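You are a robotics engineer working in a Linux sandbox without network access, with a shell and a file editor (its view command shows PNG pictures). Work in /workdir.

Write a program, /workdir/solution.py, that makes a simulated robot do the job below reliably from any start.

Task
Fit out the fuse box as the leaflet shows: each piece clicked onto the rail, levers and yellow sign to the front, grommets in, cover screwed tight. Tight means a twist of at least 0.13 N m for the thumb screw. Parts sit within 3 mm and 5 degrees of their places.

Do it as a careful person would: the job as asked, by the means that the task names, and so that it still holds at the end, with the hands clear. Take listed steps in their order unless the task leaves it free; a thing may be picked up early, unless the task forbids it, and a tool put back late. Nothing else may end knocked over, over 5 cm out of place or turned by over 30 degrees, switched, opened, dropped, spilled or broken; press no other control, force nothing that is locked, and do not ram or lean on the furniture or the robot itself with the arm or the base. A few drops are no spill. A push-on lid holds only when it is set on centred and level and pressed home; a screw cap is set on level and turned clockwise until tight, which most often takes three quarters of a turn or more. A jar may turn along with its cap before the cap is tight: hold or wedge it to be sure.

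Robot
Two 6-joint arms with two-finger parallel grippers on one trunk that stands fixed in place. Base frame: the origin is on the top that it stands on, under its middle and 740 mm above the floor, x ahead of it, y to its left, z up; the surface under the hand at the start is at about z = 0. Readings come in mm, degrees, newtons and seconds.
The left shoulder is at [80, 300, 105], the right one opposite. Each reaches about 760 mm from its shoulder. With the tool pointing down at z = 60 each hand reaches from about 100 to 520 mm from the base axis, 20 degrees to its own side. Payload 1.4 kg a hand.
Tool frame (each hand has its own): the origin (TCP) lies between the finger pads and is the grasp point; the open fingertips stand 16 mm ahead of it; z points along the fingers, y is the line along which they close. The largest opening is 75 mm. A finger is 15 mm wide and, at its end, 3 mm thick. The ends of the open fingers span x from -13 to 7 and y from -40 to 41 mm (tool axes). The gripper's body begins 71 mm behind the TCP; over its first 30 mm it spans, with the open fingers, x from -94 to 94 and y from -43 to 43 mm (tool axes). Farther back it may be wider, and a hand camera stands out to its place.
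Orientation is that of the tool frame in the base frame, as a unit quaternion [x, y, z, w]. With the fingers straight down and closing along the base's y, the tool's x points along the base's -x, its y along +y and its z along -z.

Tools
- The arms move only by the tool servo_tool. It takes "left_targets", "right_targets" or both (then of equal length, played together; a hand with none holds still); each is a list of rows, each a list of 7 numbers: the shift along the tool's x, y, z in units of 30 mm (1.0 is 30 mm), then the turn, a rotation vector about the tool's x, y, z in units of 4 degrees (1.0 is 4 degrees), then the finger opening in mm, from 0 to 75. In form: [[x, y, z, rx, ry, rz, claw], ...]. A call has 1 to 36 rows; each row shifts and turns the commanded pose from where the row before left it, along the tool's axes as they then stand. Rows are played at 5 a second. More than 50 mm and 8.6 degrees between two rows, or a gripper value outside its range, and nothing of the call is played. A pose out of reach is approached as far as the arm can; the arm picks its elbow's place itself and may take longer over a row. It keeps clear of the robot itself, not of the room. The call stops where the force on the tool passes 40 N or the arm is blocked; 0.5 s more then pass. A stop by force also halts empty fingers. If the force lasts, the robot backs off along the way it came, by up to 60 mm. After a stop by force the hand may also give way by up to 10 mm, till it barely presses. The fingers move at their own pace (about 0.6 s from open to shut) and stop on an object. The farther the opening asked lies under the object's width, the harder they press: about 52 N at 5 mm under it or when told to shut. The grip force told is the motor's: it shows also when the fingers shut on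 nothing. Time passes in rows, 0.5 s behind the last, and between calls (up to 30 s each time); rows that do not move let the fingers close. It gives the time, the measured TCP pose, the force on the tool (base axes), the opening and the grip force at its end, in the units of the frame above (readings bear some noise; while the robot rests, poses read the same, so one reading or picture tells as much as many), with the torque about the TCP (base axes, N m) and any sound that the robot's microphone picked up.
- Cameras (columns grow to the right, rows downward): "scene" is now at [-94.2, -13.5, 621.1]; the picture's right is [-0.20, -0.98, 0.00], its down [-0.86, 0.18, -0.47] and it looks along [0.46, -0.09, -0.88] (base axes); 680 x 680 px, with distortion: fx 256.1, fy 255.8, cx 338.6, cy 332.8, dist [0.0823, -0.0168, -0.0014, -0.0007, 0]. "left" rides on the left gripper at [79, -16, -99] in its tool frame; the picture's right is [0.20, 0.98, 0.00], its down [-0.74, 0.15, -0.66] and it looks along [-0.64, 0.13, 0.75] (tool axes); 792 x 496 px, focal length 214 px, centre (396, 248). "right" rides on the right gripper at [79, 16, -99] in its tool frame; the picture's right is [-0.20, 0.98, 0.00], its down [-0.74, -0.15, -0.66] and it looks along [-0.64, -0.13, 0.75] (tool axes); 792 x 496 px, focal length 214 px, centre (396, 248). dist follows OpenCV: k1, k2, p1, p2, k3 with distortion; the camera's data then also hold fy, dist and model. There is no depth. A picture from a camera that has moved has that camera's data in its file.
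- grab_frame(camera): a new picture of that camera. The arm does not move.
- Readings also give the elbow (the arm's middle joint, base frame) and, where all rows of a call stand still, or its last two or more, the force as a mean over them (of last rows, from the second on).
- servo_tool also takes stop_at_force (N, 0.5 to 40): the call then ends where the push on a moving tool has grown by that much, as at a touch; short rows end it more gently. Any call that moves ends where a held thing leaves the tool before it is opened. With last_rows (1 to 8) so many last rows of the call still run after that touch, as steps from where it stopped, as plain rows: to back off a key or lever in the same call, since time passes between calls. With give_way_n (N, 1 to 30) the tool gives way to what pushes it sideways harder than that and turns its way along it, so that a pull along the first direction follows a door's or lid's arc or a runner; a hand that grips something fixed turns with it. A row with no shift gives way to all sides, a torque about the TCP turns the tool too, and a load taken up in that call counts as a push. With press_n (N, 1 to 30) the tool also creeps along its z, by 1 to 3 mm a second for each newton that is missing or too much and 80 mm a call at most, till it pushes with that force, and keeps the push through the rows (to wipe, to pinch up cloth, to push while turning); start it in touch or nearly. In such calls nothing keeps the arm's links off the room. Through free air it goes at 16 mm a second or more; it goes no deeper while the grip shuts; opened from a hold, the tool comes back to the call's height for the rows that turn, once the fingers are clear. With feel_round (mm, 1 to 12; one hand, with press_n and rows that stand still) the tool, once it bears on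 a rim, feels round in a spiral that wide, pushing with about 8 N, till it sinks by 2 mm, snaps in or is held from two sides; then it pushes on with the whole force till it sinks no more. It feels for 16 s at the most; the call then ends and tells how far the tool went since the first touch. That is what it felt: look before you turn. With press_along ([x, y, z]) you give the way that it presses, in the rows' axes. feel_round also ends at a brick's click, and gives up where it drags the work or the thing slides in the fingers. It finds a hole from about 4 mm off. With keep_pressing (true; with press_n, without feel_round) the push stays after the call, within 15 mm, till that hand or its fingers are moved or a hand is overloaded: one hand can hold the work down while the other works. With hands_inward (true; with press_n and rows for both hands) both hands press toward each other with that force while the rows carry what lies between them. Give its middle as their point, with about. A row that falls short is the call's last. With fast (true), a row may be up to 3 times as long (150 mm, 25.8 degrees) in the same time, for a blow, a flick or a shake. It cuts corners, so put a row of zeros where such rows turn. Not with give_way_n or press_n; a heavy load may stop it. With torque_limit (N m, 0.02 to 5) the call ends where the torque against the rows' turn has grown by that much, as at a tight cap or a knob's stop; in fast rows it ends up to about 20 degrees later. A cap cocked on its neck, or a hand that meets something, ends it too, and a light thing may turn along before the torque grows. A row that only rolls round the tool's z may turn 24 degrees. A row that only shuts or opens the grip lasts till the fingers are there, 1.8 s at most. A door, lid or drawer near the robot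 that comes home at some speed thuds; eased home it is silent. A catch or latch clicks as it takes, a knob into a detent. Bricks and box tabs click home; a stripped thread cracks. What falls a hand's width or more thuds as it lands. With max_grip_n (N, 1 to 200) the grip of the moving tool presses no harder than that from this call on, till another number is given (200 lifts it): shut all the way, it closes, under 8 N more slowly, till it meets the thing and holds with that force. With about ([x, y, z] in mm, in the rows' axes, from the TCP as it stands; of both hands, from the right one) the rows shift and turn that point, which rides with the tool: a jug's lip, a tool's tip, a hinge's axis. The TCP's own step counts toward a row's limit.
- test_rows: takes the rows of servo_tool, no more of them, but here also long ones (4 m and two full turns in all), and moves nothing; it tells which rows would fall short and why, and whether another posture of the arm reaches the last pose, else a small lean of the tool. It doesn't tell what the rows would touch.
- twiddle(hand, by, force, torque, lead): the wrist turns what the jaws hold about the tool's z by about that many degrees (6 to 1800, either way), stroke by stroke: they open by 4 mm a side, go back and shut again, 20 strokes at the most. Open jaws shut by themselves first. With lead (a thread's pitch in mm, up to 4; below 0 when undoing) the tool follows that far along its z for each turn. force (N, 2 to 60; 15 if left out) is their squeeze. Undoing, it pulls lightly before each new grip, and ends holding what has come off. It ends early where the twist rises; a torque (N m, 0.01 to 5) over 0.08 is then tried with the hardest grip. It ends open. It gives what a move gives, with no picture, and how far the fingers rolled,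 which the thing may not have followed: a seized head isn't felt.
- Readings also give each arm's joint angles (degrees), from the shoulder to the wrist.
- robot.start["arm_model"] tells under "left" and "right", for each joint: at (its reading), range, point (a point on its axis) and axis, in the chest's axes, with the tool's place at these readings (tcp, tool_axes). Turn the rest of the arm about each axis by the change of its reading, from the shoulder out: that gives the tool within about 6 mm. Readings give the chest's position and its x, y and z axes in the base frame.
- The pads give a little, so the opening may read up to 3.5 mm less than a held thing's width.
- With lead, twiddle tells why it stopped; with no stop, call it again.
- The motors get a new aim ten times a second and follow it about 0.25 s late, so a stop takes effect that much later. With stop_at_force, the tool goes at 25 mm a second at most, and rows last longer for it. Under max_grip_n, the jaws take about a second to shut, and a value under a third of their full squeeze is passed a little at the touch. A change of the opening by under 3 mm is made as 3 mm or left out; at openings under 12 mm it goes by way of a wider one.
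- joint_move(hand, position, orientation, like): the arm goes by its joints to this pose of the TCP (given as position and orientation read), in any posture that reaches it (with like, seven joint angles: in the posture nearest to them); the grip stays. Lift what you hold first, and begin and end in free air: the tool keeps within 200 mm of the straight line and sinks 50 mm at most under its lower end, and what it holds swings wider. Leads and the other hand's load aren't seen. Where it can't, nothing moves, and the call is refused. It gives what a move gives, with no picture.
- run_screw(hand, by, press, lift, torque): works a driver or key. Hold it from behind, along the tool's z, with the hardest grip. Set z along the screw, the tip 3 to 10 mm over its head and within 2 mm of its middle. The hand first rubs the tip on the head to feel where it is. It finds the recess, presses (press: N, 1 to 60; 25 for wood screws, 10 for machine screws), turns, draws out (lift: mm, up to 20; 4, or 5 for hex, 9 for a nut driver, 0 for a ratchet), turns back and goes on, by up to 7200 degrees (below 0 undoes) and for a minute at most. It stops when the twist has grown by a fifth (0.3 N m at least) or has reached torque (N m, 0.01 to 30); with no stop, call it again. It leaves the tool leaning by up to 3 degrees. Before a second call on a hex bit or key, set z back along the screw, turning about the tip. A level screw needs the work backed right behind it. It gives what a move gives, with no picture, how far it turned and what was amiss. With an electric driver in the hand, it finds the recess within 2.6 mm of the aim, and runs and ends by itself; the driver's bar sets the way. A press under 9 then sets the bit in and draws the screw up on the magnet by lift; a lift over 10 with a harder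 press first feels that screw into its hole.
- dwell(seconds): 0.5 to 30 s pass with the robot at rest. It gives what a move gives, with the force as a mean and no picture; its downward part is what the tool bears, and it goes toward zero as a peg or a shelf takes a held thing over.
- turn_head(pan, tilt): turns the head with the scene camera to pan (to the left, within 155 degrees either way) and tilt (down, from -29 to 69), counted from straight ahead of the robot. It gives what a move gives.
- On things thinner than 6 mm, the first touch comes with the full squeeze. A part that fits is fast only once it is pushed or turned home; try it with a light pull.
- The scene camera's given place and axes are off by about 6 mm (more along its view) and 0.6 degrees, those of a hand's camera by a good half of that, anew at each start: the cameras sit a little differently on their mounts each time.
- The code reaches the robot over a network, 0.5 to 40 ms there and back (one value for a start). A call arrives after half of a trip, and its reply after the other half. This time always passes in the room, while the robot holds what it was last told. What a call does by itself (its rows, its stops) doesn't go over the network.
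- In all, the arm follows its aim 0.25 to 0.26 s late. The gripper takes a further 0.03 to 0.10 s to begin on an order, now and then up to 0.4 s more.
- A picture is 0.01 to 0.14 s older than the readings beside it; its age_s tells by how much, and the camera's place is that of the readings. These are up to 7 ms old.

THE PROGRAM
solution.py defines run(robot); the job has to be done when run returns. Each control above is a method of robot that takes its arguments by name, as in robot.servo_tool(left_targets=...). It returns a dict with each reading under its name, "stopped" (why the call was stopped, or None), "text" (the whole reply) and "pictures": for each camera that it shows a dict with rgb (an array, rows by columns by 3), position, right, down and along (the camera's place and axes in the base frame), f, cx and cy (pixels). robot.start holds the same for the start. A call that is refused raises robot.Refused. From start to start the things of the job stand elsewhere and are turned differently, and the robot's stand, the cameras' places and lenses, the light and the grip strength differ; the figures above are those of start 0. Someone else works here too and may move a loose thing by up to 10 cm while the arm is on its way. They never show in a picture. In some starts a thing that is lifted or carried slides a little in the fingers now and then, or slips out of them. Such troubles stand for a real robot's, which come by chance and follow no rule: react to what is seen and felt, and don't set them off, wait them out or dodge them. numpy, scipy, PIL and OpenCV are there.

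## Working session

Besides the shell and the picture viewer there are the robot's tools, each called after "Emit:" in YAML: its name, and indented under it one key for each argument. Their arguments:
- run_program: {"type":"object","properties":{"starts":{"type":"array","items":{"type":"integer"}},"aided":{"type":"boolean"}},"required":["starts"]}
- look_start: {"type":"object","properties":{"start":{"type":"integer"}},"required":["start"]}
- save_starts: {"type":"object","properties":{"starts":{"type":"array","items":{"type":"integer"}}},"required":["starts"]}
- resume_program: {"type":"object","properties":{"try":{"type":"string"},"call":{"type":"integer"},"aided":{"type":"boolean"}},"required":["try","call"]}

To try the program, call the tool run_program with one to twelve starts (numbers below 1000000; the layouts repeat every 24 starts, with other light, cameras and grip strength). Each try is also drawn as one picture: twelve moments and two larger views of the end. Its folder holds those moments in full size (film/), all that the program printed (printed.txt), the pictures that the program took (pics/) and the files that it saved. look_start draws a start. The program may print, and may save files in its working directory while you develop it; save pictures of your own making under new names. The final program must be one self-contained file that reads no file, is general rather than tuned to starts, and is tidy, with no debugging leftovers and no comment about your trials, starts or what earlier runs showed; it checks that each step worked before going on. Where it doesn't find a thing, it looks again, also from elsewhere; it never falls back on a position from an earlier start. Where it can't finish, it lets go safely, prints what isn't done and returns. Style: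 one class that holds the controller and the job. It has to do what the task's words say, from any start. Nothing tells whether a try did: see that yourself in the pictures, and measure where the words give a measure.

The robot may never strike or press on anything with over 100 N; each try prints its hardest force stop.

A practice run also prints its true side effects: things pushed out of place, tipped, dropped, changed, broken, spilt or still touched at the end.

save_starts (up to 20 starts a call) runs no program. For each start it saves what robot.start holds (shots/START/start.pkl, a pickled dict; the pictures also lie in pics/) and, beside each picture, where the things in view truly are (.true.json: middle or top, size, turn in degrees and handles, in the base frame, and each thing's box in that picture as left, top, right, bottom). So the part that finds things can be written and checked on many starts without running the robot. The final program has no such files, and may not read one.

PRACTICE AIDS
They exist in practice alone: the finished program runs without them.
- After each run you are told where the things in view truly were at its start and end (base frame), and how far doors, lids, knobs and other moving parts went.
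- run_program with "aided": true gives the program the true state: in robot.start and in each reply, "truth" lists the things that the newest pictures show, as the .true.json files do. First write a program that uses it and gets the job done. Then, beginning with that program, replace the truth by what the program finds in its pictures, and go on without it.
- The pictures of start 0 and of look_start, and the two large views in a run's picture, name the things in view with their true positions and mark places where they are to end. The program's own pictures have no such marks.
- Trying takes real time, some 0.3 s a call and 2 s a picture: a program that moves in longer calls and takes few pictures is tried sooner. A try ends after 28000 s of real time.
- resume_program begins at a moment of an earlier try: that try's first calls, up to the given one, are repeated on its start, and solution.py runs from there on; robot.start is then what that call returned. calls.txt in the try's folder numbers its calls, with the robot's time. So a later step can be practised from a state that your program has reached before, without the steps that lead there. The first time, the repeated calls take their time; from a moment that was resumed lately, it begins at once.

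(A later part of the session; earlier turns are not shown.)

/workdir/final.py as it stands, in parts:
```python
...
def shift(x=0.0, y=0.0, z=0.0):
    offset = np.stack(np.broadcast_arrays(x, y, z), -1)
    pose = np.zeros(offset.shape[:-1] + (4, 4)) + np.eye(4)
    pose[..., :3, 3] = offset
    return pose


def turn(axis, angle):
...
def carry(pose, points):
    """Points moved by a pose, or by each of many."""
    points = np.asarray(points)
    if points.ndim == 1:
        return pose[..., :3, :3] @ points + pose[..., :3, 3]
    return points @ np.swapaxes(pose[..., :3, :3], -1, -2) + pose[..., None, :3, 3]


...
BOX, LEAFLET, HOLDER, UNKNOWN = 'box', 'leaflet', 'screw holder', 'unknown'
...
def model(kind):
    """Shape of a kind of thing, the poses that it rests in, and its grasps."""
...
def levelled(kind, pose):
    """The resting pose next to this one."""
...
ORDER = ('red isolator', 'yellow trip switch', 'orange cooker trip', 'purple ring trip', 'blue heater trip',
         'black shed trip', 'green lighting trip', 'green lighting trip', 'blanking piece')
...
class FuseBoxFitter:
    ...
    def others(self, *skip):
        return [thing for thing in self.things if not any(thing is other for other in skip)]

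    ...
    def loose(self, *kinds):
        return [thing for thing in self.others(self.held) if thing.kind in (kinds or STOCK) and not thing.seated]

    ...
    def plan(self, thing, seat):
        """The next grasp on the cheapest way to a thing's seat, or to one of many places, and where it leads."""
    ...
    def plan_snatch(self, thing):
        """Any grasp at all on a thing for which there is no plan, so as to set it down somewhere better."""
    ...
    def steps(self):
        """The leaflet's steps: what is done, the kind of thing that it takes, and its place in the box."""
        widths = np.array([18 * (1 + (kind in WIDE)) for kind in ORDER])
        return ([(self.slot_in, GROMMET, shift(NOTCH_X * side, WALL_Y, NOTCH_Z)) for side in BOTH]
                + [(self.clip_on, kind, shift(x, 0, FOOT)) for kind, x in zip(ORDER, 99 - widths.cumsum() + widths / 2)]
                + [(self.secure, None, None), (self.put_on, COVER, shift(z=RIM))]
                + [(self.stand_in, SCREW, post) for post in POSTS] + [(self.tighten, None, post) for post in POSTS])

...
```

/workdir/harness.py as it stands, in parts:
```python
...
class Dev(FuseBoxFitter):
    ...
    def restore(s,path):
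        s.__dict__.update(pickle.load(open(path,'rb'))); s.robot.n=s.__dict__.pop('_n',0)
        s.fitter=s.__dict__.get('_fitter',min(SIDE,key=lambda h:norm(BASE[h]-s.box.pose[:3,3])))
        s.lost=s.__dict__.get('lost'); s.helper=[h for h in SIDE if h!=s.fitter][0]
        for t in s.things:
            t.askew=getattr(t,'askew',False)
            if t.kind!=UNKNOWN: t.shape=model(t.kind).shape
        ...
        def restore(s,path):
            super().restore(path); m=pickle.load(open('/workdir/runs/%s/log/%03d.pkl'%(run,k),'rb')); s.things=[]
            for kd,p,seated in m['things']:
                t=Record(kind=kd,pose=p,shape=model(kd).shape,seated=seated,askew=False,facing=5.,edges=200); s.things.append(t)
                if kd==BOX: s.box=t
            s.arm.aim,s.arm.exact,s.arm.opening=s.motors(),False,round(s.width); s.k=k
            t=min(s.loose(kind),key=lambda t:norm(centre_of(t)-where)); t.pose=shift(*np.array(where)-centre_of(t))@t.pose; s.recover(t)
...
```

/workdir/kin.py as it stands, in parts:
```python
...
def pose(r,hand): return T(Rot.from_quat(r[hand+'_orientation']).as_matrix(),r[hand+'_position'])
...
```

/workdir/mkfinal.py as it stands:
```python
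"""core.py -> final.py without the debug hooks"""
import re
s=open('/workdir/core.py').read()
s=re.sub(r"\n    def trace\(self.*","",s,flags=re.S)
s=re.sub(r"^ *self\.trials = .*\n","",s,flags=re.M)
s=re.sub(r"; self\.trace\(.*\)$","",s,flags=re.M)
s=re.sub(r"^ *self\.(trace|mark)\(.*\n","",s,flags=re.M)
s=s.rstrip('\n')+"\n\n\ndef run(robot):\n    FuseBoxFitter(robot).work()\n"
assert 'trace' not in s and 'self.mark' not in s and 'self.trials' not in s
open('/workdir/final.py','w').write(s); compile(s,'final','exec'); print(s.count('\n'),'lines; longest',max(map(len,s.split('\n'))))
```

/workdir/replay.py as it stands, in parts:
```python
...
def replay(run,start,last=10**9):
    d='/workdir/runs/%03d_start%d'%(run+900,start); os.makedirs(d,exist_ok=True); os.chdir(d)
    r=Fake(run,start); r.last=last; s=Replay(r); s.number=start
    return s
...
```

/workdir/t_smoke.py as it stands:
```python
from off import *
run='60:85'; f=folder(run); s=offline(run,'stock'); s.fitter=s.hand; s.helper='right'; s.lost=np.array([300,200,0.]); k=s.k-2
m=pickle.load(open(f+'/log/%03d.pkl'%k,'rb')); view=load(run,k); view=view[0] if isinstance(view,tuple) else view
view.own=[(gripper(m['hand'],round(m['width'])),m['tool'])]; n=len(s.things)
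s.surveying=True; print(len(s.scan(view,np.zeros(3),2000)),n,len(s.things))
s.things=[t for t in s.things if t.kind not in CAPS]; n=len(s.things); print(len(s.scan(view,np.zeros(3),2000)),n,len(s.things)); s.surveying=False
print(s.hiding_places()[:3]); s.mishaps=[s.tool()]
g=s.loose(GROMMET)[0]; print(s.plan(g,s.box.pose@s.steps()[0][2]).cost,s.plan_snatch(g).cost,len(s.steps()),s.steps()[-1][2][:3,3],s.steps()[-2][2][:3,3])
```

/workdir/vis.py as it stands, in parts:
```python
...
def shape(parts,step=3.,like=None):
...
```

```bash
cd /workdir && sed -n 1,430p src/4_class.py
```

```text
# ---------------------------------------------------------------- the job

CELL, CHART_CORNER, CHART_SIZE = 2.0, np.array([-500.0, -1100.0]), (750, 1100)
MARGINS = np.array([0, 2, 4, 6, 10, 16])
TALLEST, LYING = 82, 36         # heights of the loose things
SIGHT = 430.0                   # how far a hand's camera tells things apart
BACK = np.array([40, 32, 24])   # how far a hand stands back from a grasp, as reach allows
ORDER = ('red isolator', 'yellow trip switch', 'orange cooker trip', 'purple ring trip', 'blue heater trip',
         'black shed trip', 'green lighting trip', 'green lighting trip', 'blanking piece')
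FOLDED = (-25, 88, 85, 0, 0)    # the joints of an arm at rest, from the shoulder on
ZENITH = np.array([300.0, 0.0, 4500.0])
ENOUGH = {SCREW: .52}           # support that it takes to accept a fit, where it is less than usual
TWIST = .2                      # N m read at the wrist, its friction included, that count as tight
SMALL = (GROMMET, GROMMET, *ORDER, SCREW, SCREW)
STOCK = (*SMALL, COVER, HOLDER)


def plain_to_see(eye, points):
    distance = norm(points - eye, axis=1)
    return (distance < SIGHT) & (eye[2] - points[:, 2] > .4 * distance)


def cells(points):
    return np.clip((points[..., :2] - CHART_CORNER) / CELL + .5, 0, np.array(CHART_SIZE) - 1).astype(int)


def centre_of(thing):
    return carry(thing.pose, thing.shape.middle)


def resting(thing):
    return thing.pose if thing.askew else levelled(thing.kind, thing.pose)


def tipped_over(before, pose):
    """A grommet's top and bottom look alike. One that has tipped over lies with its top away from where it stood."""
    middle = model(GROMMET).shape.middle
    top = before[:3, Z] + unit(carry(pose, middle) - carry(before, middle)) * (.5, .5, 0)
    return pose if pose[:3, Z] @ top >= 0 else pose @ about(middle, turn(Y, 180))


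def symmetries(kind, pose):
    """The poses in which a thing looks the same as in this one."""
    if kind == SCREW and abs(pose[Z, Z]) > .7:
        return pose @ turn(Z, np.arange(0, 360, 15))
    return pose @ np.array(MIRROR[:2 if kind in (GROMMET, 'blanking piece') else 1])


class FuseBoxFitter:
    """Drives the arms, keeps track of the things on the bench and does the job.

    A step that does not work out raises RuntimeError; the job then frees the hand,
    looks again and tries anew.
    """

    def __init__(self, robot):
        self.robot, self.reading = robot, robot.start
        self.troubles = (RuntimeError, ValueError, robot.Refused)
        self.random = np.random.default_rng(0)
        self.arms = {}
        for hand in SIDE:
            mount = inv(self.read_pose(hand)) @ camera_pose(robot.start['pictures'][hand])
            self.arms[hand] = Record(aim=inverse(hand, self.read_pose(hand))[0], exact=False, opening=75,
                                     zero=np.zeros(6), stand=np.eye(4), flange=np.eye(4), errors=np.zeros(17),
                                     given_mount=mount, mount=mount, sightings=[])
        self.hand, self.fitter, self.helper = 'left', 'left', 'right'
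        self.things, self.count, self.box = [], 0, None
        self.held = self.grip = self.span = self.lost = None
        self.bench, self.walls, self.surveying = None, [], True
        self.heights = self.bulky = None
        self.mishaps, self.snaps, self.pops = [], 0, 0

    # ------------------------------------------------------------ readings and moves

    @property
    def arm(self):
        return self.arms[self.hand]

    @property
    def width(self):
        return self.reading[self.hand + '_width']

    def read_pose(self, hand):
        pose = shift(*self.reading[hand + '_position'])
        pose[:3, :3] = Rotation.from_quat(self.reading[hand + '_orientation']).as_matrix()
        return pose

    def motors_at(self, read_pose):
        return inverse(self.hand, read_pose)[0]

    def motors(self):
        return self.motors_at(self.read_pose(self.hand))

    def links(self, q):
        return [self.arm.stand @ frame for frame in links(self.hand, q)]

    def forward(self, q):
        return self.arm.stand @ forward(self.hand, q) @ self.arm.flange

    def inverse(self, pose):
        return inverse(self.hand, inv(self.arm.stand) @ pose @ inv(self.arm.flange))

    def true_joints(self, motors):
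        return motors + self.arm.zero + sag(self.hand, motors)

    def motors_for(self, q):
        return np.clip(q - self.arm.zero - sag(self.hand, q - self.arm.zero), LOWEST + .5, HIGHEST - .5)

    def joints(self):
        return self.true_joints(self.motors())

    def tool(self):
        return self.forward(self.joints())

    def aimed(self):
        """The joint angles last commanded."""
        return self.true_joints(self.arm.aim)

    def take_aim(self):
        """In free air, makes the commanded pose known by a joint move to where the arm is; it drifts over many rows."""
        pose = self.read_pose(self.hand)
        self.arm.aim = self.motors_at(pose)
        with contextlib.suppress(self.robot.Refused):
            self.reading = self.robot.joint_move(hand=self.hand, position=pose[:3, 3].tolist(),
                                                 orientation=Rotation.from_matrix(pose[:3, :3]).as_quat().tolist())
            self.arm.exact = True

    def play(self, path, **options):
        """One servo call through these joint angles, one row each. Tells why it stopped, if it did."""
        arm, path = self.arm, np.asarray(path)
        motors = self.motors_for(path)
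        poses = forward(self.hand, np.vstack([arm.aim, motors]))
        steps = to_vector(inv(poses[:-1]) @ poses[1:]) / (30, 30, 30, 4, 4, 4)
        rows = [[*step, arm.opening] for step in steps.tolist()]
        self.reading = self.robot.servo_tool(**{self.hand + '_targets': rows}, **options)
        arm.aim = motors[-1]
        sounds = self.reading['text'].partition('heard:')[2].partition('\n')[0]
        self.snaps, self.pops = self.snaps + sounds.count('snap'), self.pops + sounds.count('pop')
        if self.reading['stopped']:
            arm.aim, arm.exact = self.motors(), False
        thing = self.held
        if thing and (abs(self.width - self.span) > 4 or 'left the tool' in (self.reading['stopped'] or '')):
            passed = np.argmin(abs(path - self.joints()).max(1))
            thing.pose, self.held = self.forward(path[max(passed - 2, 0)]) @ self.grip, None
            raise RuntimeError('the %s slipped out' % thing.kind)
        return self.reading['stopped']

    def glide(self, corners, pace=1.0):
        if self.follow(corners, pace):
            raise RuntimeError('a move ended early: ' + self.reading['stopped'])

    def follow(self, corners, pace=1.0, **options):
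        """Follows straight lines in joint space, gently at ends and bends. Tells why it stopped, if it did."""
        corners = np.array([self.aimed(), *corners])
        legs = [leg(a, b) for a, b in zip(corners, corners[1:])]
        path = np.vstack(legs)
        poses = forward(self.hand, self.motors_for(path))
        way, angle = apart(poses[:-1], poses[1:])
        rows = np.maximum(way / 42, angle / 8) / pace + 1e-9
        bends = norm(np.diff(unit(np.diff(corners, axis=0)), axis=0), axis=1) ** 2 / 2
        rows[np.cumsum([len(part) for part in legs])[:-1] - 1] += pace * bends
        time = np.r_[0, np.cumsum(rows)]
        calls = int(time[-1] // 30) + 1
        for start in np.arange(calls) * time[-1] / calls:
            length = time[-1] / calls
            count = int(np.ceil(length + min(3.0, 2 * np.sqrt(length))))
            speed = np.minimum(1, np.minimum(np.arange(count) + .7, count - np.arange(count) - .5) / 2.6)
            moments = start + length * np.cumsum(speed) / speed.sum()
            stopped = self.play(np.stack([np.interp(moments, time, angles) for angles in path.T], 1), **options)
            if stopped:
                return stopped

    def line(self, start, goal):
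        """Joint angles along the straight way between two tool poses."""
        share = np.linspace(0, 1, int(max(apart(start, goal)) / 4) + 2)[1:, None]
        path, room = self.inverse(start @ from_vector(share * to_vector(inv(start) @ goal)))
        if room.min() < 0:
            raise RuntimeError('a pose is out of reach')
        return path

    def move(self, goal, pace=.4):
        self.glide(self.line(self.forward(self.aimed()), goal), pace)

    def creep(self, goal):
        """A short move from where the tool really is, with an allowance for each joint's friction."""
        q, aim = self.joints(), self.aimed()
        step = self.inverse(goal)[0] - q
        way = np.sign(step)
        new = np.where(abs(step) > .1, q + step + way * np.clip(way * (aim - q), .05, .8), aim)
        if self.play(np.linspace(aim, new, int(apart(self.tool(), goal)[0] / 5) + 2)[1:]):
            raise RuntimeError('a move ended early: ' + self.reading['stopped'])

    def settle(self, goal, tolerance=1.0, point=(0, 0, 0), tries=5):
        """Creeps until a point that rides with the tool is at its goal."""
        for _ in range(tries):
            tool = self.tool()
            miss, angle = carry(goal, point) - carry(tool, point), apart(tool, goal)[1]
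            if angle < .7 and norm(miss) < tolerance:
                return
            if angle > 7 or norm(miss) > 14:
                raise RuntimeError('the hand is held up')
            self.creep(shift(*miss) @ tool if angle < .7 else goal)

    def pushing(self, tool, point, force):
        """The joint angles to aim at for the soft arm to push with a force at a point, with the tool in this pose."""
        q = self.inverse(tool)[0]
        return q + joint_torques(self.links(q), point, force) * (1 / STIFFNESS + SAG)

    def set_fingers(self, opening, force=200):
        self.arm.opening = opening
        self.play([self.aimed()] * 3, max_grip_n=force)

    def relax(self):
        """Aims at where the hand is, so that it no longer pushes."""
        self.glide([self.joints()], .5)

    # ------------------------------------------------------------ keeping clear

    def add(self, kind, pose, shape=None):
        """Enters a thing in the map. A small one takes the place of any that was thought to be on its spot."""
        thing = Record(kind=kind, pose=pose, shape=shape or model(kind).shape, seated=False, askew=False,
                       facing=0.0, edges=0)
        twins = [other for other in self.loose(*SMALL)
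                 if kind in SMALL and norm(centre_of(other) - centre_of(thing)) < (21 if other.kind == kind else 15)]
        self.things = self.others(*twins) + [thing]
        self.count += 1
        return thing

    def others(self, *skip):
        return [thing for thing in self.things if not any(thing is other for other in skip)]

    def robot_parts(self):
        """The mast, the arms' feet and the idle arm."""
        parts = [np.vstack([disc(0, 0, 40, (0, 700)), disc(-170, 0, 40, (0, 700))]), disc(0, 0, 55, (0, 100))]
        for hand, (x, y, _) in BASE.items():
            parts += [disc(x, y, 50, (0, 135)), grid((x - 38, x + 38), (y - 102, y + 102), (0, 12))]
            if hand != self.hand:
                places = [frame[:3, 3] for frame in links(hand, inverse(hand, self.read_pose(hand))[0])]
                parts += [np.vstack([disc(x, y, 70, (0, z + 60)) for x, y, z in pair])
                          for pair in zip(places[1:], places[2:])]
        return parts

    def chart(self, *skip, floor=-100):
        """Draws the heights of all that stands on the bench, widened by each of the margins."""
        parts = self.robot_parts() + self.walls + [carry(thing.pose, part) for thing in self.others(self.held, *skip)
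                                                   for part in thing.shape.parts]
        height = np.full(CHART_SIZE, -100, 'i2')
        for part in sorted(parts, key=lambda part: part[:, 2].max()):
            corners = ((part[:, :2] - CHART_CORNER) / CELL).round().astype('i4')
            cv2.fillConvexPoly(height, cv2.convexHull(corners[:, ::-1].copy()), round(part[:, 2].max()))
        if self.surveying:
            height, floor = cv2.dilate(height, np.ones((17, 17), 'u1')), TALLEST
        height = np.maximum(height, floor)
        self.heights = np.stack([cv2.dilate(height, cv2.getStructuringElement(
            cv2.MORPH_ELLIPSE, (2 * round(margin / CELL) + 1,) * 2)) for margin in MARGINS], -1)
        self.bulky = cv2.dilate(height, np.ones((41, 41), 'u1'))

    def gaps(self, points):
        """Distances from points to what is charted, up to the widest margin."""
        cell = cells(points)
        above = points[..., 2:].astype('f4') - self.heights[cell[..., 0], cell[..., 1]]
        return np.minimum(np.maximum(above, np.r_[-99, MARGINS[:-1]].astype('f4')).min(-1), MARGINS[-1])

    def clearance(self, path, opening, load=None):
        """The least room round the arm, its hand and a load, at each of these joint angles."""
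        skin = gripper(self.hand, opening).skin
        give = np.where(skin[:, 2] > -14, 2.5, 0)
        if load is not None:
            skin, give = np.vstack([skin, load]), np.r_[give, np.zeros(len(load))]
        rooms = []
        for part in np.array_split(path, len(path) // 400 + 1):
            frames = self.links(part)
            points = carry(frames[-1] @ self.arm.flange, skin)
            elbow, bend, wrist = (frames[k][:, :3, 3] for k in (2, 3, 4))
            limbs = np.concatenate([np.linspace(elbow, bend, 6, axis=1), wrist[:, None]], 1)
            ground = np.maximum(self.bulky[tuple(np.moveaxis(cells(limbs), -1, 0))], 0)
            palm = carry(frames[5], np.array([[0, 0, -86.0]]))
            local = carry(inv(frames[1]), np.concatenate([palm, points[:, ::5]], 1))
            upper_arm = norm(local - np.clip(local, 0, (0, 0, 264)), axis=2)
            upper_arm = np.minimum(upper_arm[:, 0] - 136, upper_arm.min(1) - 45)
            rooms.append(np.min([(self.gaps(points) + give).min(1), (points[..., 2] + 2 * give).min(1),
                                 upper_arm, carry(inv(frames[0]), wrist[:, None])[:, 0, X] - 70,
                                 (limbs[..., 2] - 45 - ground).min(1)], 0))
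        return np.concatenate(rooms)

    def room(self, path):
        """Clearance with the hand as it is."""
        load = carry(self.grip, model(self.held.kind).skin) if self.held else None
        return self.clearance(np.atleast_2d(path), round(max(self.width, self.arm.opening)), load)

    def column(self, pose, height):
        """Joint angles that lift the tool from a pose, leaning it outward only where it has to."""
        outward = unit((pose[:3, 3] - BASE[self.hand]) * (1, 1, 0))
        leans, pulls = grid(np.arange(0, 45, 1.5), (0, 8, 16, 30)).T
        path = [self.inverse(pose)[0]]
        for rise in np.linspace(0, height, int(height / 10) + 2)[1:]:
            motion = from_vector(np.c_[-pulls[:, None] * outward + (0, 0, rise),
                                       leans[:, None] * np.cross(outward, (0, 0, 1))])
            q, room = self.inverse(about(pose[:3, 3], motion) @ pose)
            path.append(q[np.argmin(leans + pulls / 3 + 30 * np.maximum(3 - room, 0))])
        return np.array(path[1:])

    def route(self, start, goal):
        """Corners of a free way in joint space: the shortest one through a cloud of free postures.

        Where most ways prove blocked, the search goes on in a smaller cloud that holds the folded postures.
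        """
        need = min(12, *self.room([start, goal])) - .6
        share, size = self.random.uniform((-.3, 0), (1.3, 1), (600, 2)).T[..., None]
        cloud = start + np.clip(share, 0, 1) * (goal - start) + size * self.random.normal(
            (0, -20, 0, -5, 0, 0), (22, 20, 28, 25, 25, 35), (len(size), 6))
        folded = [(end[0] + swing, *FOLDED) for end in (start, goal) for swing in (-20, -10, 0, 10, 20)]
        cloud = np.clip(np.vstack([folded, cloud]), LOWEST + 4, HIGHEST - 4)
        for nod in (0, 2):
            cloud = cloud[self.room(cloud + (0, nod, 0, 0, 0, 0)) >= MARGINS[-1]] if len(cloud) else cloud
        nodes = np.vstack([start, goal, cloud[:160]])
        lengths = norm(nodes[:, None] - nodes, axis=2) + 10
        free = set()
        for attempt in itertools.count():
            if attempt == 300:
                lengths = lengths[:50, :50]
            onward, chain = dijkstra(lengths, indices=1, return_predecessors=True)[1], [0]
            if onward[0] < 0:
                raise RuntimeError('no free way for the arm')
            while chain[-1] != 1:
                chain.append(onward[chain[-1]])
            for a, b in set(zip(chain, chain[1:])) - free:
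                if all(self.room(leg(nodes[a], nodes[b])[::every]).min() >= need for every in (7, 1)):
                    free.add((a, b))
                else:
                    lengths[a, b] = lengths[b, a] = 0
            if free.issuperset(zip(chain, chain[1:])):
                return nodes[chain[1:]]

    def way_up(self, pose, room=11):
        """The part of the column over a pose that it takes to get into the clear."""
        path = np.vstack([self.inverse(pose)[0], self.column(pose, 130)])
        rooms = self.room(path)
        return path[:np.argmax(rooms >= min(room, rooms.max())) + 1]

    def travel(self, goal, pace=1.0):
        """Takes the hand to a pose by a free way, coming down on it where the room is tight."""
        self.chart(floor=LYING)
        if not self.arm.exact:
            self.glide(self.way_up(self.tool()), .5)
            self.take_aim()
        up, down = self.way_up(self.forward(self.aimed())), self.way_up(goal)[::-1]
        self.glide([*up, *self.route(up[-1], down[0])], pace)
        self.take_aim()
        if len(down) > 1 or apart(self.tool(), goal)[0] > 3:
            self.glide(down, .4)
        if apart(self.tool(), goal)[0] > 14:
            self.arm.exact = False
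            raise RuntimeError('the hand did not arrive')

    # ------------------------------------------------------------ looking

    def look(self):
        """A view from the working hand."""
        arm = self.arm
        picture = self.robot.grab_frame(camera=self.hand)['pictures'][self.hand]
        motors = self.motors_at(camera_pose(picture) @ inv(arm.given_mount))
        tool = self.forward(self.true_joints(motors))
        view = make_view(picture, tool @ arm.mount)
        view.motors, view.tool = motors, tool
        view.own = [(gripper(self.hand, round(self.width)), tool)] + self.robot_bodies(self.hand)
        if self.held:
            self.held.pose = tool @ self.grip
        return view

    def robot_bodies(self, looking=None):
        """The robot's own shapes with their poses, without the hand that looks."""
        fixed, *limbs, hand_shape = robot_shapes()
        bodies = [(shape, np.eye(4)) for shape in fixed]
        for hand, arm in self.arms.items():
            frames = [arm.stand @ frame for frame in links(hand, inverse(hand, self.read_pose(hand))[0] + arm.zero)]
            bodies += list(zip(limbs, frames)) + [(hand_shape, frames[-1])] * (hand != looking)
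        return bodies

    def look_round(self, pans=(-55, 0, 55)):
        """Views from the head, to both sides and ahead; or the one view of a scene camera that does not turn."""
        views, turns = [], 'head pan, tilt' in self.robot.start
        for pan in pans if turns else pans[:1]:
            if turns:
                self.reading = self.robot.turn_head(pan=pan, tilt=55)
            picture = self.robot.grab_frame(camera='scene')['pictures']['scene']
            views.append(make_view(picture, camera_pose(picture)))
            views[-1].own = self.robot_bodies()
        return views

    @staticmethod
    def level_colours(views):
        """Points at the bench's height, and how their colours in each view differ from the bench's round the mast."""
        xs, ys = (np.arange(low, low + CELL * size, 8) for low, size in zip(CHART_CORNER, CHART_SIZE))
        points = grid(xs, ys, (0,))
        colours = np.full((len(views), len(points), 3), np.nan)
        for view, row in zip(views, colours):
            seen = in_sight(view, points, view.own, 5)
            row[seen] = colours_at(view, points[seen])
            row -= np.nanmedian(row[norm(points - (60, 0, 0), axis=1) < 170], 0)
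        return points, colours.mean(2), np.ptp(colours, axis=2)

    def find_bench(self, views):
        """Finds the bench as a rectangle of one colour round the mast."""
        points, light, tint = self.level_colours(views)
        plain = ((light > -.7) & (light < .45) & (tint < .09)).any(0)
        votes = np.where(plain, 1, np.where(np.isnan(light).all(0), -.02, -.5))
        self.bench = max((rectangle(points, votes, angle) for angle in range(90)), key=lambda found: found.votes)

    def find_walls(self, views):
        """Moves the bench's sides to the clearest edges beyond what stands on it, and finds the walls there."""
        points, _, tint = self.level_colours(views)
        standing = np.vstack([*BASE.values()]
                             + [carry(thing.pose, grid((-230, 230), (0,), (0,))) for thing in self.things])
        for k in range(4):
            side, reach = self.bench.pose @ turn(Z, 90 * k), self.bench.reach
            least = max(60, round(carry(inv(side), standing)[:, X].max()))
            fars = np.arange(least, max(least, reach[k]) + 21, 5)
            along = np.linspace(-reach[k - 1], reach[(k + 1) % 4], 60)
            steps = [self.step_across(views, carry(side, grid((far - 12, far + 12), along, (0,)))) for far in fars]
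            reach[k] = fars[np.argmax(steps)] if max(steps) > .17 else max(least, reach[k])
            out, sideways, _ = carry(inv(side), points).T
            beyond = tint[:, (abs(out - reach[k] - 95) < 65) & (sideways > along[0]) & (sideways < along[-1])]
            if (beyond < .25).sum() > max(40, 3 * (beyond > .25).sum()):
                self.walls.append(carry(side, grid(reach[k] + (10, 400), along[[0, -1]] + (-300, 300), (0, 999))))

    @staticmethod
    def step_across(views, points):
        """The usual difference in colour between the first and the second half of some points."""
        steps = [np.zeros(10)]
```

```bash
cd /workdir && sed -n 935,1224p src/4_class.py
```

```text
        self.park()
        self.prepare(self.fitter)
        self.survey(points, weights * (norm(points - BASE[self.hand], axis=1) < 800))

    # ------------------------------------------------------------ planning

    def grasp_costs(self, poses, grasps, play=20, need=3.9):
        """For a thing in each of these poses, the cost of each grasp; infinite where it won't do."""
        tools = poses[:, None] @ np.array([grasp.pose for grasp in grasps])
        (q, slack), (back, back_slack) = (self.inverse(tools @ shift(z=-way)) for way in (0, BACK[-1]))
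        slack = np.minimum(slack, back_slack + 1)
        good = (slack > 3.5) & (tools[..., 2, 2] < -.3)
        room = np.full(good.shape, float(MARGINS[-1]))
        openings = np.array([round(grasp.width) + play for grasp in grasps])
        for opening, share in itertools.product(set(openings), (0, .8, 1.6)):
            some = good & (openings == opening)
            gaps = self.clearance((q + share * (back - q))[some], opening)
            room[some] = np.minimum(room[some], gaps + 2 * (share > 0))
            good &= room > need
        cost = 10 / np.maximum(slack, 1) + 8 / np.maximum(room - 2, 1) + [grasp.cost for grasp in grasps]
        for change in (tools - mishap for mishap in self.mishaps):
            cost += 8 * (norm(change[..., :3, 3], axis=-1) < 50) * (norm(change[..., :3, :3], axis=(2, 3)) < .5)
        return np.where(good, cost, np.inf)

    def free_places(self, thing, count, rests=None):
        """Poses for a thing on free spots of the bench, in its resting poses or in these."""
        shape = model(thing.kind)
        rests = np.array(rests or [rest for rest in shape.rests if thing.kind != SCREW or rest[2, 2] < .7])
        angle, radius = self.random.uniform((-2.2, 170), (2.2, 440), (8 * count, 2)).T
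        x, y, _ = BASE[self.hand]
        poses = (shift(x + radius * np.cos(angle), y + radius * np.sin(angle))
                 @ turn(Z, self.random.uniform(0, 360, len(angle))) @ rests[np.arange(len(angle)) % len(rests)])
        points = carry(poses, shape.skin)
        return poses[self.on_bench(points, 60).all(1) & (self.gaps(points).min(1) >= 10)][:count]

    def plan(self, thing, seat):
        """The next grasp on the cheapest way to a thing's seat, or to one of many places, and where it leads."""
        grasps, starts = model(thing.kind).grasps, symmetries(thing.kind, resting(thing))
        self.chart(thing, *[other for other in self.things if other.seated and thing.kind in CAPS])
        if seat.ndim == 2:
            ends = symmetries(thing.kind, seat)
            last = self.grasp_costs(ends, grasps, 12) + [0 if grasp.seats else np.inf for grasp in grasps]
        else:
            ends, last = seat, self.grasp_costs(seat, grasps)
        self.chart(thing)
        wide, tight = self.grasp_costs(starts, grasps), self.grasp_costs(starts, grasps, 9) + 5
        first = np.minimum(wide, tight)
        to_go, targets = last.min(0), ends[last.argmin(0)]
        onward = np.zeros(len(grasps), bool)
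        if (first.min(0) + to_go).min() > 12:
            places = self.free_places(thing, 600)
            costs = self.grasp_costs(places, grasps)
            way = norm(places[:, :2, 3] - thing.pose[:2, 3], axis=1) / 250
            for _ in range(3):
                via = costs + (8 + way + (costs + to_go).min(1))[:, None]
                better = via.min(0) < to_go
                to_go[better], targets[better] = via.min(0)[better], places[via.argmin(0)[better]]
                onward |= better
        start, k = np.unravel_index((first + to_go).argmin(), first.shape)
        return Record(cost=first[start, k] + to_go[k], grasp=grasps[k], start=starts[start],
                      target=targets[k], final=not onward[k],
                      opening=round(grasps[k].width) + (20 if wide[start, k] < tight[start, k] else 9))

    def slanted_grasps(self, thing):
        """Grasps that the arm can reach, not square to a thing. It turns to fit the fingers as they shut."""
        start, middle, size = resting(thing), thing.shape.middle, np.ptp(thing.shape.corners, axis=0)
        heading, lean, roll, depth, rise = self.random.uniform((-40, 0, 0, 8, 0), (40, 60, 360, 14, 7), (400000, 5)).T
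        tools = shift(z=rise) @ self.leaning(carry(start, middle), heading, lean, roll) @ shift(z=-depth)
        tools, grasps = inv(start) @ tools[self.inverse(tools)[1] > 3.5], []
        for tool in tools[abs(tools[:, :3, Y]).max(1) > .7][:10000]:
            axis = abs(tool[:3, Y]).argmax()
            square = np.eye(3)[axis] * np.sign(tool[axis, Y])
            slant = Rotation.align_vectors(square, tool[:3, Y])[0].as_rotvec(degrees=True)
            held = about(middle, from_vector([0, 0, 0, *slant])) @ tool
            grasps.append(Record(pose=tool, held=held @ shift(y=carry(inv(held), middle)[Y]), width=size[axis],
                                 cost=norm(slant) / 2))
        return grasps

    def plan_snatch(self, thing):
        """Any grasp at all on a thing for which there is no plan, so as to set it down somewhere better."""
        self.chart(thing)
        start, grasps, play = resting(thing), [], 12
        if thing.kind == GROMMET:
            grasps, play = self.slanted_grasps(thing), 26
        elif thing.askew:
            grasps = model(thing.kind).grasps + (side_grasps(half_width(thing.kind)) if thing.kind in CAPS else [])
        if not grasps:
            return Record(cost=np.inf)
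        costs = self.grasp_costs(start[None], grasps, play, .5 if thing.askew else 3.9)[0]
        grasp = grasps[costs.argmin()]
        return Record(cost=costs.min(), grasp=grasp, start=start, target=None, final=False,
                      opening=round(grasp.width) + play)

    def leaning(self, point, heading, lean, roll):
        """Tool poses at a point, leaning from straight down towards headings that count from straight out."""
        x, y, _ = point - BASE[self.hand]
        return shift(*point) @ turn(Z, np.degrees(np.arctan2(y, x)) + heading) @ turn(Y, 180 - lean) @ turn(Z, roll)

    def plan_drag(self, thing):
        """A free way that leads a thing to where it can be grasped, and a tool pose with the tip on its top."""
        self.chart(thing)
        pose = resting(thing)
        skin, middle = carry(pose, model(thing.kind).skin), carry(pose, thing.shape.middle)
        ways = np.vstack([carry(turn(Z, np.arange(0, 360, 15)), (length, 0, 0)) for length in (35, 60, 90, 130)])
        gaps = self.gaps(skin + np.linspace(0, ways, 10)[:, :, None]).min(2)
        ways = ways[(gaps[1:] >= np.minimum(gaps[0], 6)).all(0) & self.on_bench(middle + ways, 80)]
        reach = norm(middle + ways - BASE[self.hand], axis=1)
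        costs = self.grasp_costs(shift(*ways.T) @ pose, model(thing.kind).grasps).min(1, initial=30)
        top = skin[skin[:, 2] > skin[:, 2].max() - 1.5]
        spots = [top.mean(0), .35 * top.mean(0) + .65 * top[norm(top - BASE[self.hand], axis=1).argmin()]]
        bearings = grid((-40, -20, 0, 20, 40), np.arange(0, 45, 4), np.arange(0, 360, 15)).T
        tools = self.leaning(spots[int(norm(middle - BASE[self.hand]) > 635)], *bearings) @ shift(*-TIP)
        astride = (abs(tools[:, :3, Y] @ pose[:3, Z]) < .2) & (abs(tools[:, Z, Y]) < .12)
        tools = tools[astride | (thing.kind != SCREW)]
        for way in ways[np.argsort(costs + abs(reach - 380) / 25 + norm(ways, axis=1) / 30)][:12]:
            q, slack = self.inverse(shift(*(np.linspace(0, way, 4) + (0, 0, 1)).T)[:, None] @ tools)
            good = slack.min(0) > 3
            room = self.clearance(q[:, good].reshape(-1, 6), 9).reshape(4, -1).min(0)
            merit = np.minimum(slack.min(0)[good], 12) + room - 10 * abs(tools[good, Z, Y]) - 5 * tools[good, Z, Z]
            if (room > 3.9).any():
                return way, tools[good][np.argmax(np.where(room > 3.9, merit, -99))]
        return None, None

    def plan_nudge(self, thing):
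        """A way to push a thing, towards easy reach if it can be, and a tool pose with the tip beside it."""
        skin = carry(resting(thing), model(thing.kind).skin)
        middle, low, high = skin.mean(0), skin[:, Z].min(), skin[:, Z].max()
        course, back, aside, height, *bearings = self.random.uniform(
            (0, 15, -25, low + 7, -40, 0, 0), (360, 65, 25, high - 4, 40, 66, 360), (30000, 7)).T
        ways = carry(turn(Z, course), (45, 0, 0))
        tips = (turn(Z, course) @ shift(-back, aside, height - middle[Z]))[:, :3, 3]
        tools = shift(*tips.T) @ self.leaning(middle, *bearings) @ shift(*-TIP)
        q, slack = self.inverse(shift(*ways.T[:, None] * np.linspace(0, 1, 4)[:, None]) @ tools)
        good = np.nonzero(slack.min(0) > 3)[0][:3000]
        if len(good):
            self.chart()
            good = good[(self.clearance(q[0, good], 9) > 5) & (self.clearance(q[1, good], 9) < 0)]
        if len(good):
            self.chart(thing)
            good = good[self.clearance(q[:, good].reshape(-1, 6), 9).reshape(4, -1).min(0) > 3.9]
        if not len(good):
            raise RuntimeError('the %s is out of reach' % thing.kind)
        blocked = (self.gaps(skin + .6 * ways[good, None]) < -2).mean(1)
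        reach = norm(middle + ways[good] - BASE[self.hand], axis=1)
        best = good[np.argmin(20 * blocked + abs(reach - 380) / 15 + self.random.uniform(0, 2, len(good)))]
        return ways[best], tools[best]

    # ------------------------------------------------------------ handling

    def pass_on(self, thing):
        """Has the other arm set a thing down where this one can take it."""
        def shift_over(thing, places):
            self.set_down(self.box.pose @ self.fetch(thing, places))

        places = self.free_places(thing, 1500)
        places = places[self.grasp_costs(places, model(thing.kind).grasps).min(1) < 6]
        with self.other_hand(), contextlib.suppress(LookupError):
            self.do_step(shift_over, thing.kind, inv(self.box.pose) @ places)

    def nudge(self, thing):
        """Pushes a thing that can't be grasped or drawn. It comes to lie differently and has to be found anew."""
        way, tool = self.plan_nudge(thing)
        self.arm.opening = 9
        self.travel(tool)
        self.move(shift(*way) @ tool, .15); self.trace('dragged', None)
        self.glide(self.column(self.tool(), 45), .3)
        raise RuntimeError('the %s had to be pushed' % thing.kind)

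    def drag(self, thing):
        """Draws a thing that can't be grasped where it lies to a better place, with the fingertips on its top."""
        way, tool = self.plan_drag(thing)
        if way is None:
            if self.hand == self.helper or norm(centre_of(thing) - BASE[self.helper]) > 720:
                return self.nudge(thing)
            self.pass_on(thing)
            raise RuntimeError('the %s was out of reach' % thing.kind)
        self.arm.opening = 50
        self.travel(self.forward(self.column(tool, 25)[-1]))
        start = thing.pose
        if not self.refresh(self.look(), thing):
            raise RuntimeError('the %s is not where it was' % thing.kind)
        tool = shift(*(thing.pose - start)[:2, 3]) @ tool
        self.set_fingers(9)
        self.move(shift(z=4) @ tool)
        self.settle(shift(z=4) @ tool, 2, TIP, tries=2)
        path = [self.pushing(pose, carry(pose, TIP), pull * unit(way) + (0, 0, -3))
                for pose, pull in zip(shift(*np.linspace(0, way, 8).T) @ tool, (0, 1, 2, 2, 2, 2, 2, 1))]
        self.glide(path[:1], .2); self.trace('on top', None)
        self.glide(path[1:], .15); self.trace('dragged', None)
        self.glide(self.column(self.tool(), 35), .3)
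        self.set_fingers(50)
        view, pose = self.look(), levelled(thing.kind, thing.pose)
        middle = carry(pose, thing.shape.middle)
        found = search(view, thing.shape, pose, [(middle + way / 2)[:2]], np.arange(-45, 46, 15), 25 + norm(way) / 2,
                       self.around(view, thing))
        thing.pose = found.pose if found.support > .4 else shift(*way) @ pose
        if not self.refresh(view, thing):
            thing.pose = pose
            raise RuntimeError('the %s is not where it was drawn to' % thing.kind)

    def lookout(self, thing, tool):
        """Joint angles for a view of a thing, if other things hide it from the hand in this pose."""
        eye, points = (tool @ self.arm.mount)[:3, 3], carry(thing.pose, thing.shape.corners)
        bodies = [(other.shape, other.pose) for other in self.others(thing) if other.kind != UNKNOWN]
        if (cast(bodies, eye, unit(points - eye)).depth < norm(points - eye, axis=1) - 10).mean() > .5:
            return self.best_vantage(points, np.ones(len(points)), [])

    def pick(self, thing, seat):
        """Goes to a thing, looks at it from close by, takes it and lifts it. Returns the plan that it follows."""
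        shifts = iter([self.drag] * 3 * (not thing.askew))
        for _ in range(6):
            step = self.plan(thing, seat)
            if not np.isfinite(step.cost):
                step = self.plan_snatch(thing)
            if not np.isfinite(step.cost):
                next(shifts, self.nudge)(thing)
                continue
            self.arm.opening = step.opening
            thing.pose = step.start
            back = shift(z=-BACK[np.argmax(self.inverse(step.start @ step.grasp.pose @ shift(z=-BACK))[1] > 2.4)])
            detour = self.lookout(thing, step.start @ step.grasp.pose @ back)
            self.travel(step.start @ step.grasp.pose @ back if detour is None else self.forward(detour))
            view = self.look()
            if not self.refresh(view, thing):
                raise RuntimeError('the %s is not where it was' % thing.kind)
            way, angle = apart(thing.pose, step.start)
            goal = thing.pose @ step.grasp.pose
            if (way < 8 and angle < 12 and self.inverse(goal)[1] > 1
                    and not self.disturbed(view, thing.pose[:3, 3], thing)):
                break
        else:
            raise RuntimeError('no grasp for the ' + thing.kind)
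        if detour is not None:
            self.travel(goal @ back)
        self.move(goal @ shift(z=-6))
        self.settle(goal @ shift(z=-6), 1.5, tries=2)
        self.move(goal)
        self.settle(goal, 1.0, tries=2)
        tool = self.tool()
        self.set_fingers(0, 25 if thing.kind == SCREW else 200)
        if not step.grasp.width - 5 < self.width < step.grasp.width + 2:
            raise RuntimeError('the grasp of the %s missed' % thing.kind)
        self.held, self.grip, self.span = thing, self.squared(inv(tool) @ thing.pose, step.grasp), self.width
        thing.askew = False
        self.glide(self.column(self.tool(), 25), .3)
        return step

    @staticmethod
    def squared(grip, grasp):
        """A grip after the fingers have centred the thing and squared it up."""
        change = to_vector(grip @ grasp.pose)
        return from_vector(change * (1, 0, 1, 0, 1, 0)) @ inv(grasp.held)

    def let_go(self, room=20):
        """Opens the fingers and draws the hand back."""
        thing = self.held
        thing.pose, self.held = self.tool() @ self.grip, None
        self.set_fingers(min(75, round(self.width + room)))
        start = self.forward(self.aimed())
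        path, slack = self.inverse(start @ shift(z=-np.arange(5, 41, 5)))
        self.glide(path[slack > 0], .35)

    def set_down(self, pose):
        """Sets the held thing on the bench in a resting pose."""
        thing = self.held
        self.travel(self.forward(self.column(pose @ inv(self.grip), LYING)[-1]), .8)
        view = self.look()
        self.measure_grip(view)
        if self.disturbed(view, pose[:3, 3], thing):
            raise RuntimeError('something has been moved')
        goal = pose @ inv(self.grip)
        self.move(shift(z=5) @ goal)
        self.settle(shift(z=5) @ goal, 2, tries=2)
        self.move(shift(z=-9) @ self.forward(self.aimed()), .25)
        self.relax()
        self.let_go()
        if not self.refresh(self.look(), thing):
            raise RuntimeError('the %s did not stay as it was set down' % thing.kind)

    def fetch(self, thing, seat):
        """Gets a thing into the hand with a grasp that can seat it. Returns the seat's pose for that grasp."""
        for _ in range(6):
            step = self.pick(thing, self.box.pose @ seat)
            if step.final:
                return inv(self.box.pose) @ step.target
            if step.target is None:
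                self.put_away()
            else:
                self.set_down(step.target)
        raise RuntimeError('no way to bring the %s to its place' % thing.kind)
```

```bash
cd /workdir && cat > t_316c.py <<'EOF'
from replay import *
s=replay(61,316,247); s.restore('st.pkl'); s.k=100
t=s.loose(ORDER[0])[0]; shape=t.shape
p=turn(Z,-43.5+0)@levelled(t.kind,t.pose)
# flat isolator on top of the green trip
lv=levelled(t.kind,t.pose)
for hd in (0,180):
  for rest in model(t.kind).rests:
    if abs(rest[2,0])<.9: continue
    h=np.degrees(np.arctan2(rest[1,2],rest[0,2]))
    p=turn(Z,-43.5+hd-h)@rest
    t.pose=shift(*(np.array([372,665,35.])-carry(p,shape.middle)))@p; t.askew=True
    s.things=s.others(*s.loose(UNKNOWN))
    step=s.plan(t,s.box.pose@s.steps()[2][2]); sn=s.plan_snatch(t)
    print(hd,rest[2,:3],'plan %.1f'%step.cost,step.final,'snatch %.1f'%sn.cost)
EOF
timeout 500 python t_316c.py 2>&1 | tail; python mkfinal.py && python lint.py && cp final.py solution.py && wc -l solution.py && python t_smoke.py 2>&1 | tail -3
```

```text
0 [1. 0. 0.] plan 30.5 False snatch 2.6
29 t0 plan red isolator left cost 30.6 lean -110 w 44.0 [ 81.9 648.3  17.7] ypr[-33.1 -90. ] 2.5s
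29 t0 SNATCH cost 2.6 slant 3 w 44 [50.9 30.  86.1 43.8 -0.8 -4.3]
0 [-1.  0.  0.] plan 30.6 False snatch 2.6
29 t0 plan red isolator left cost 30.2 lean -70 w 44.0 [162.5 656.2  17.7] ypr[-142.4   90. ] 2.2s
29 t0 SNATCH cost 2.6 slant 3 w 44 [47.4 29.8 86.6 43.6  0.4 -1. ]
180 [1. 0. 0.] plan 30.2 False snatch 2.6
29 t0 plan red isolator left cost 30.1 lean -110 w 44.0 [188.5 631.6  17.7] ypr[-151.1  -90. ] 1.8s
29 t0 SNATCH cost 2.6 slant 3 w 44 [47.4 29.8 86.6 43.6  0.4 -1. ]
180 [-1.  0.  0.] plan 30.1 False snatch 2.6
2395 lines; longest 120
unused def run
unused def __init__
undefined set()
undefined attrs set()
2395 solution.py
 [325.3 235.   15. ]
 [249.3 234.7  15. ]]
3.511789734751721 1.327527742066404 17 [132.    0.   63.2] [-132.     0.    63.2]
```

```bash
cd /workdir && rm -rf src_bak8 && cp -r src src_bak8 && cp solution.py final_062.py
df -h /workdir | tail -1; free -m | head -2
```

```text
/dev/vda        252G   11G   71G  14% /
               total        used        free      shared  buff/cache   available
Mem:            3984         377        3463          13         386        3607
```

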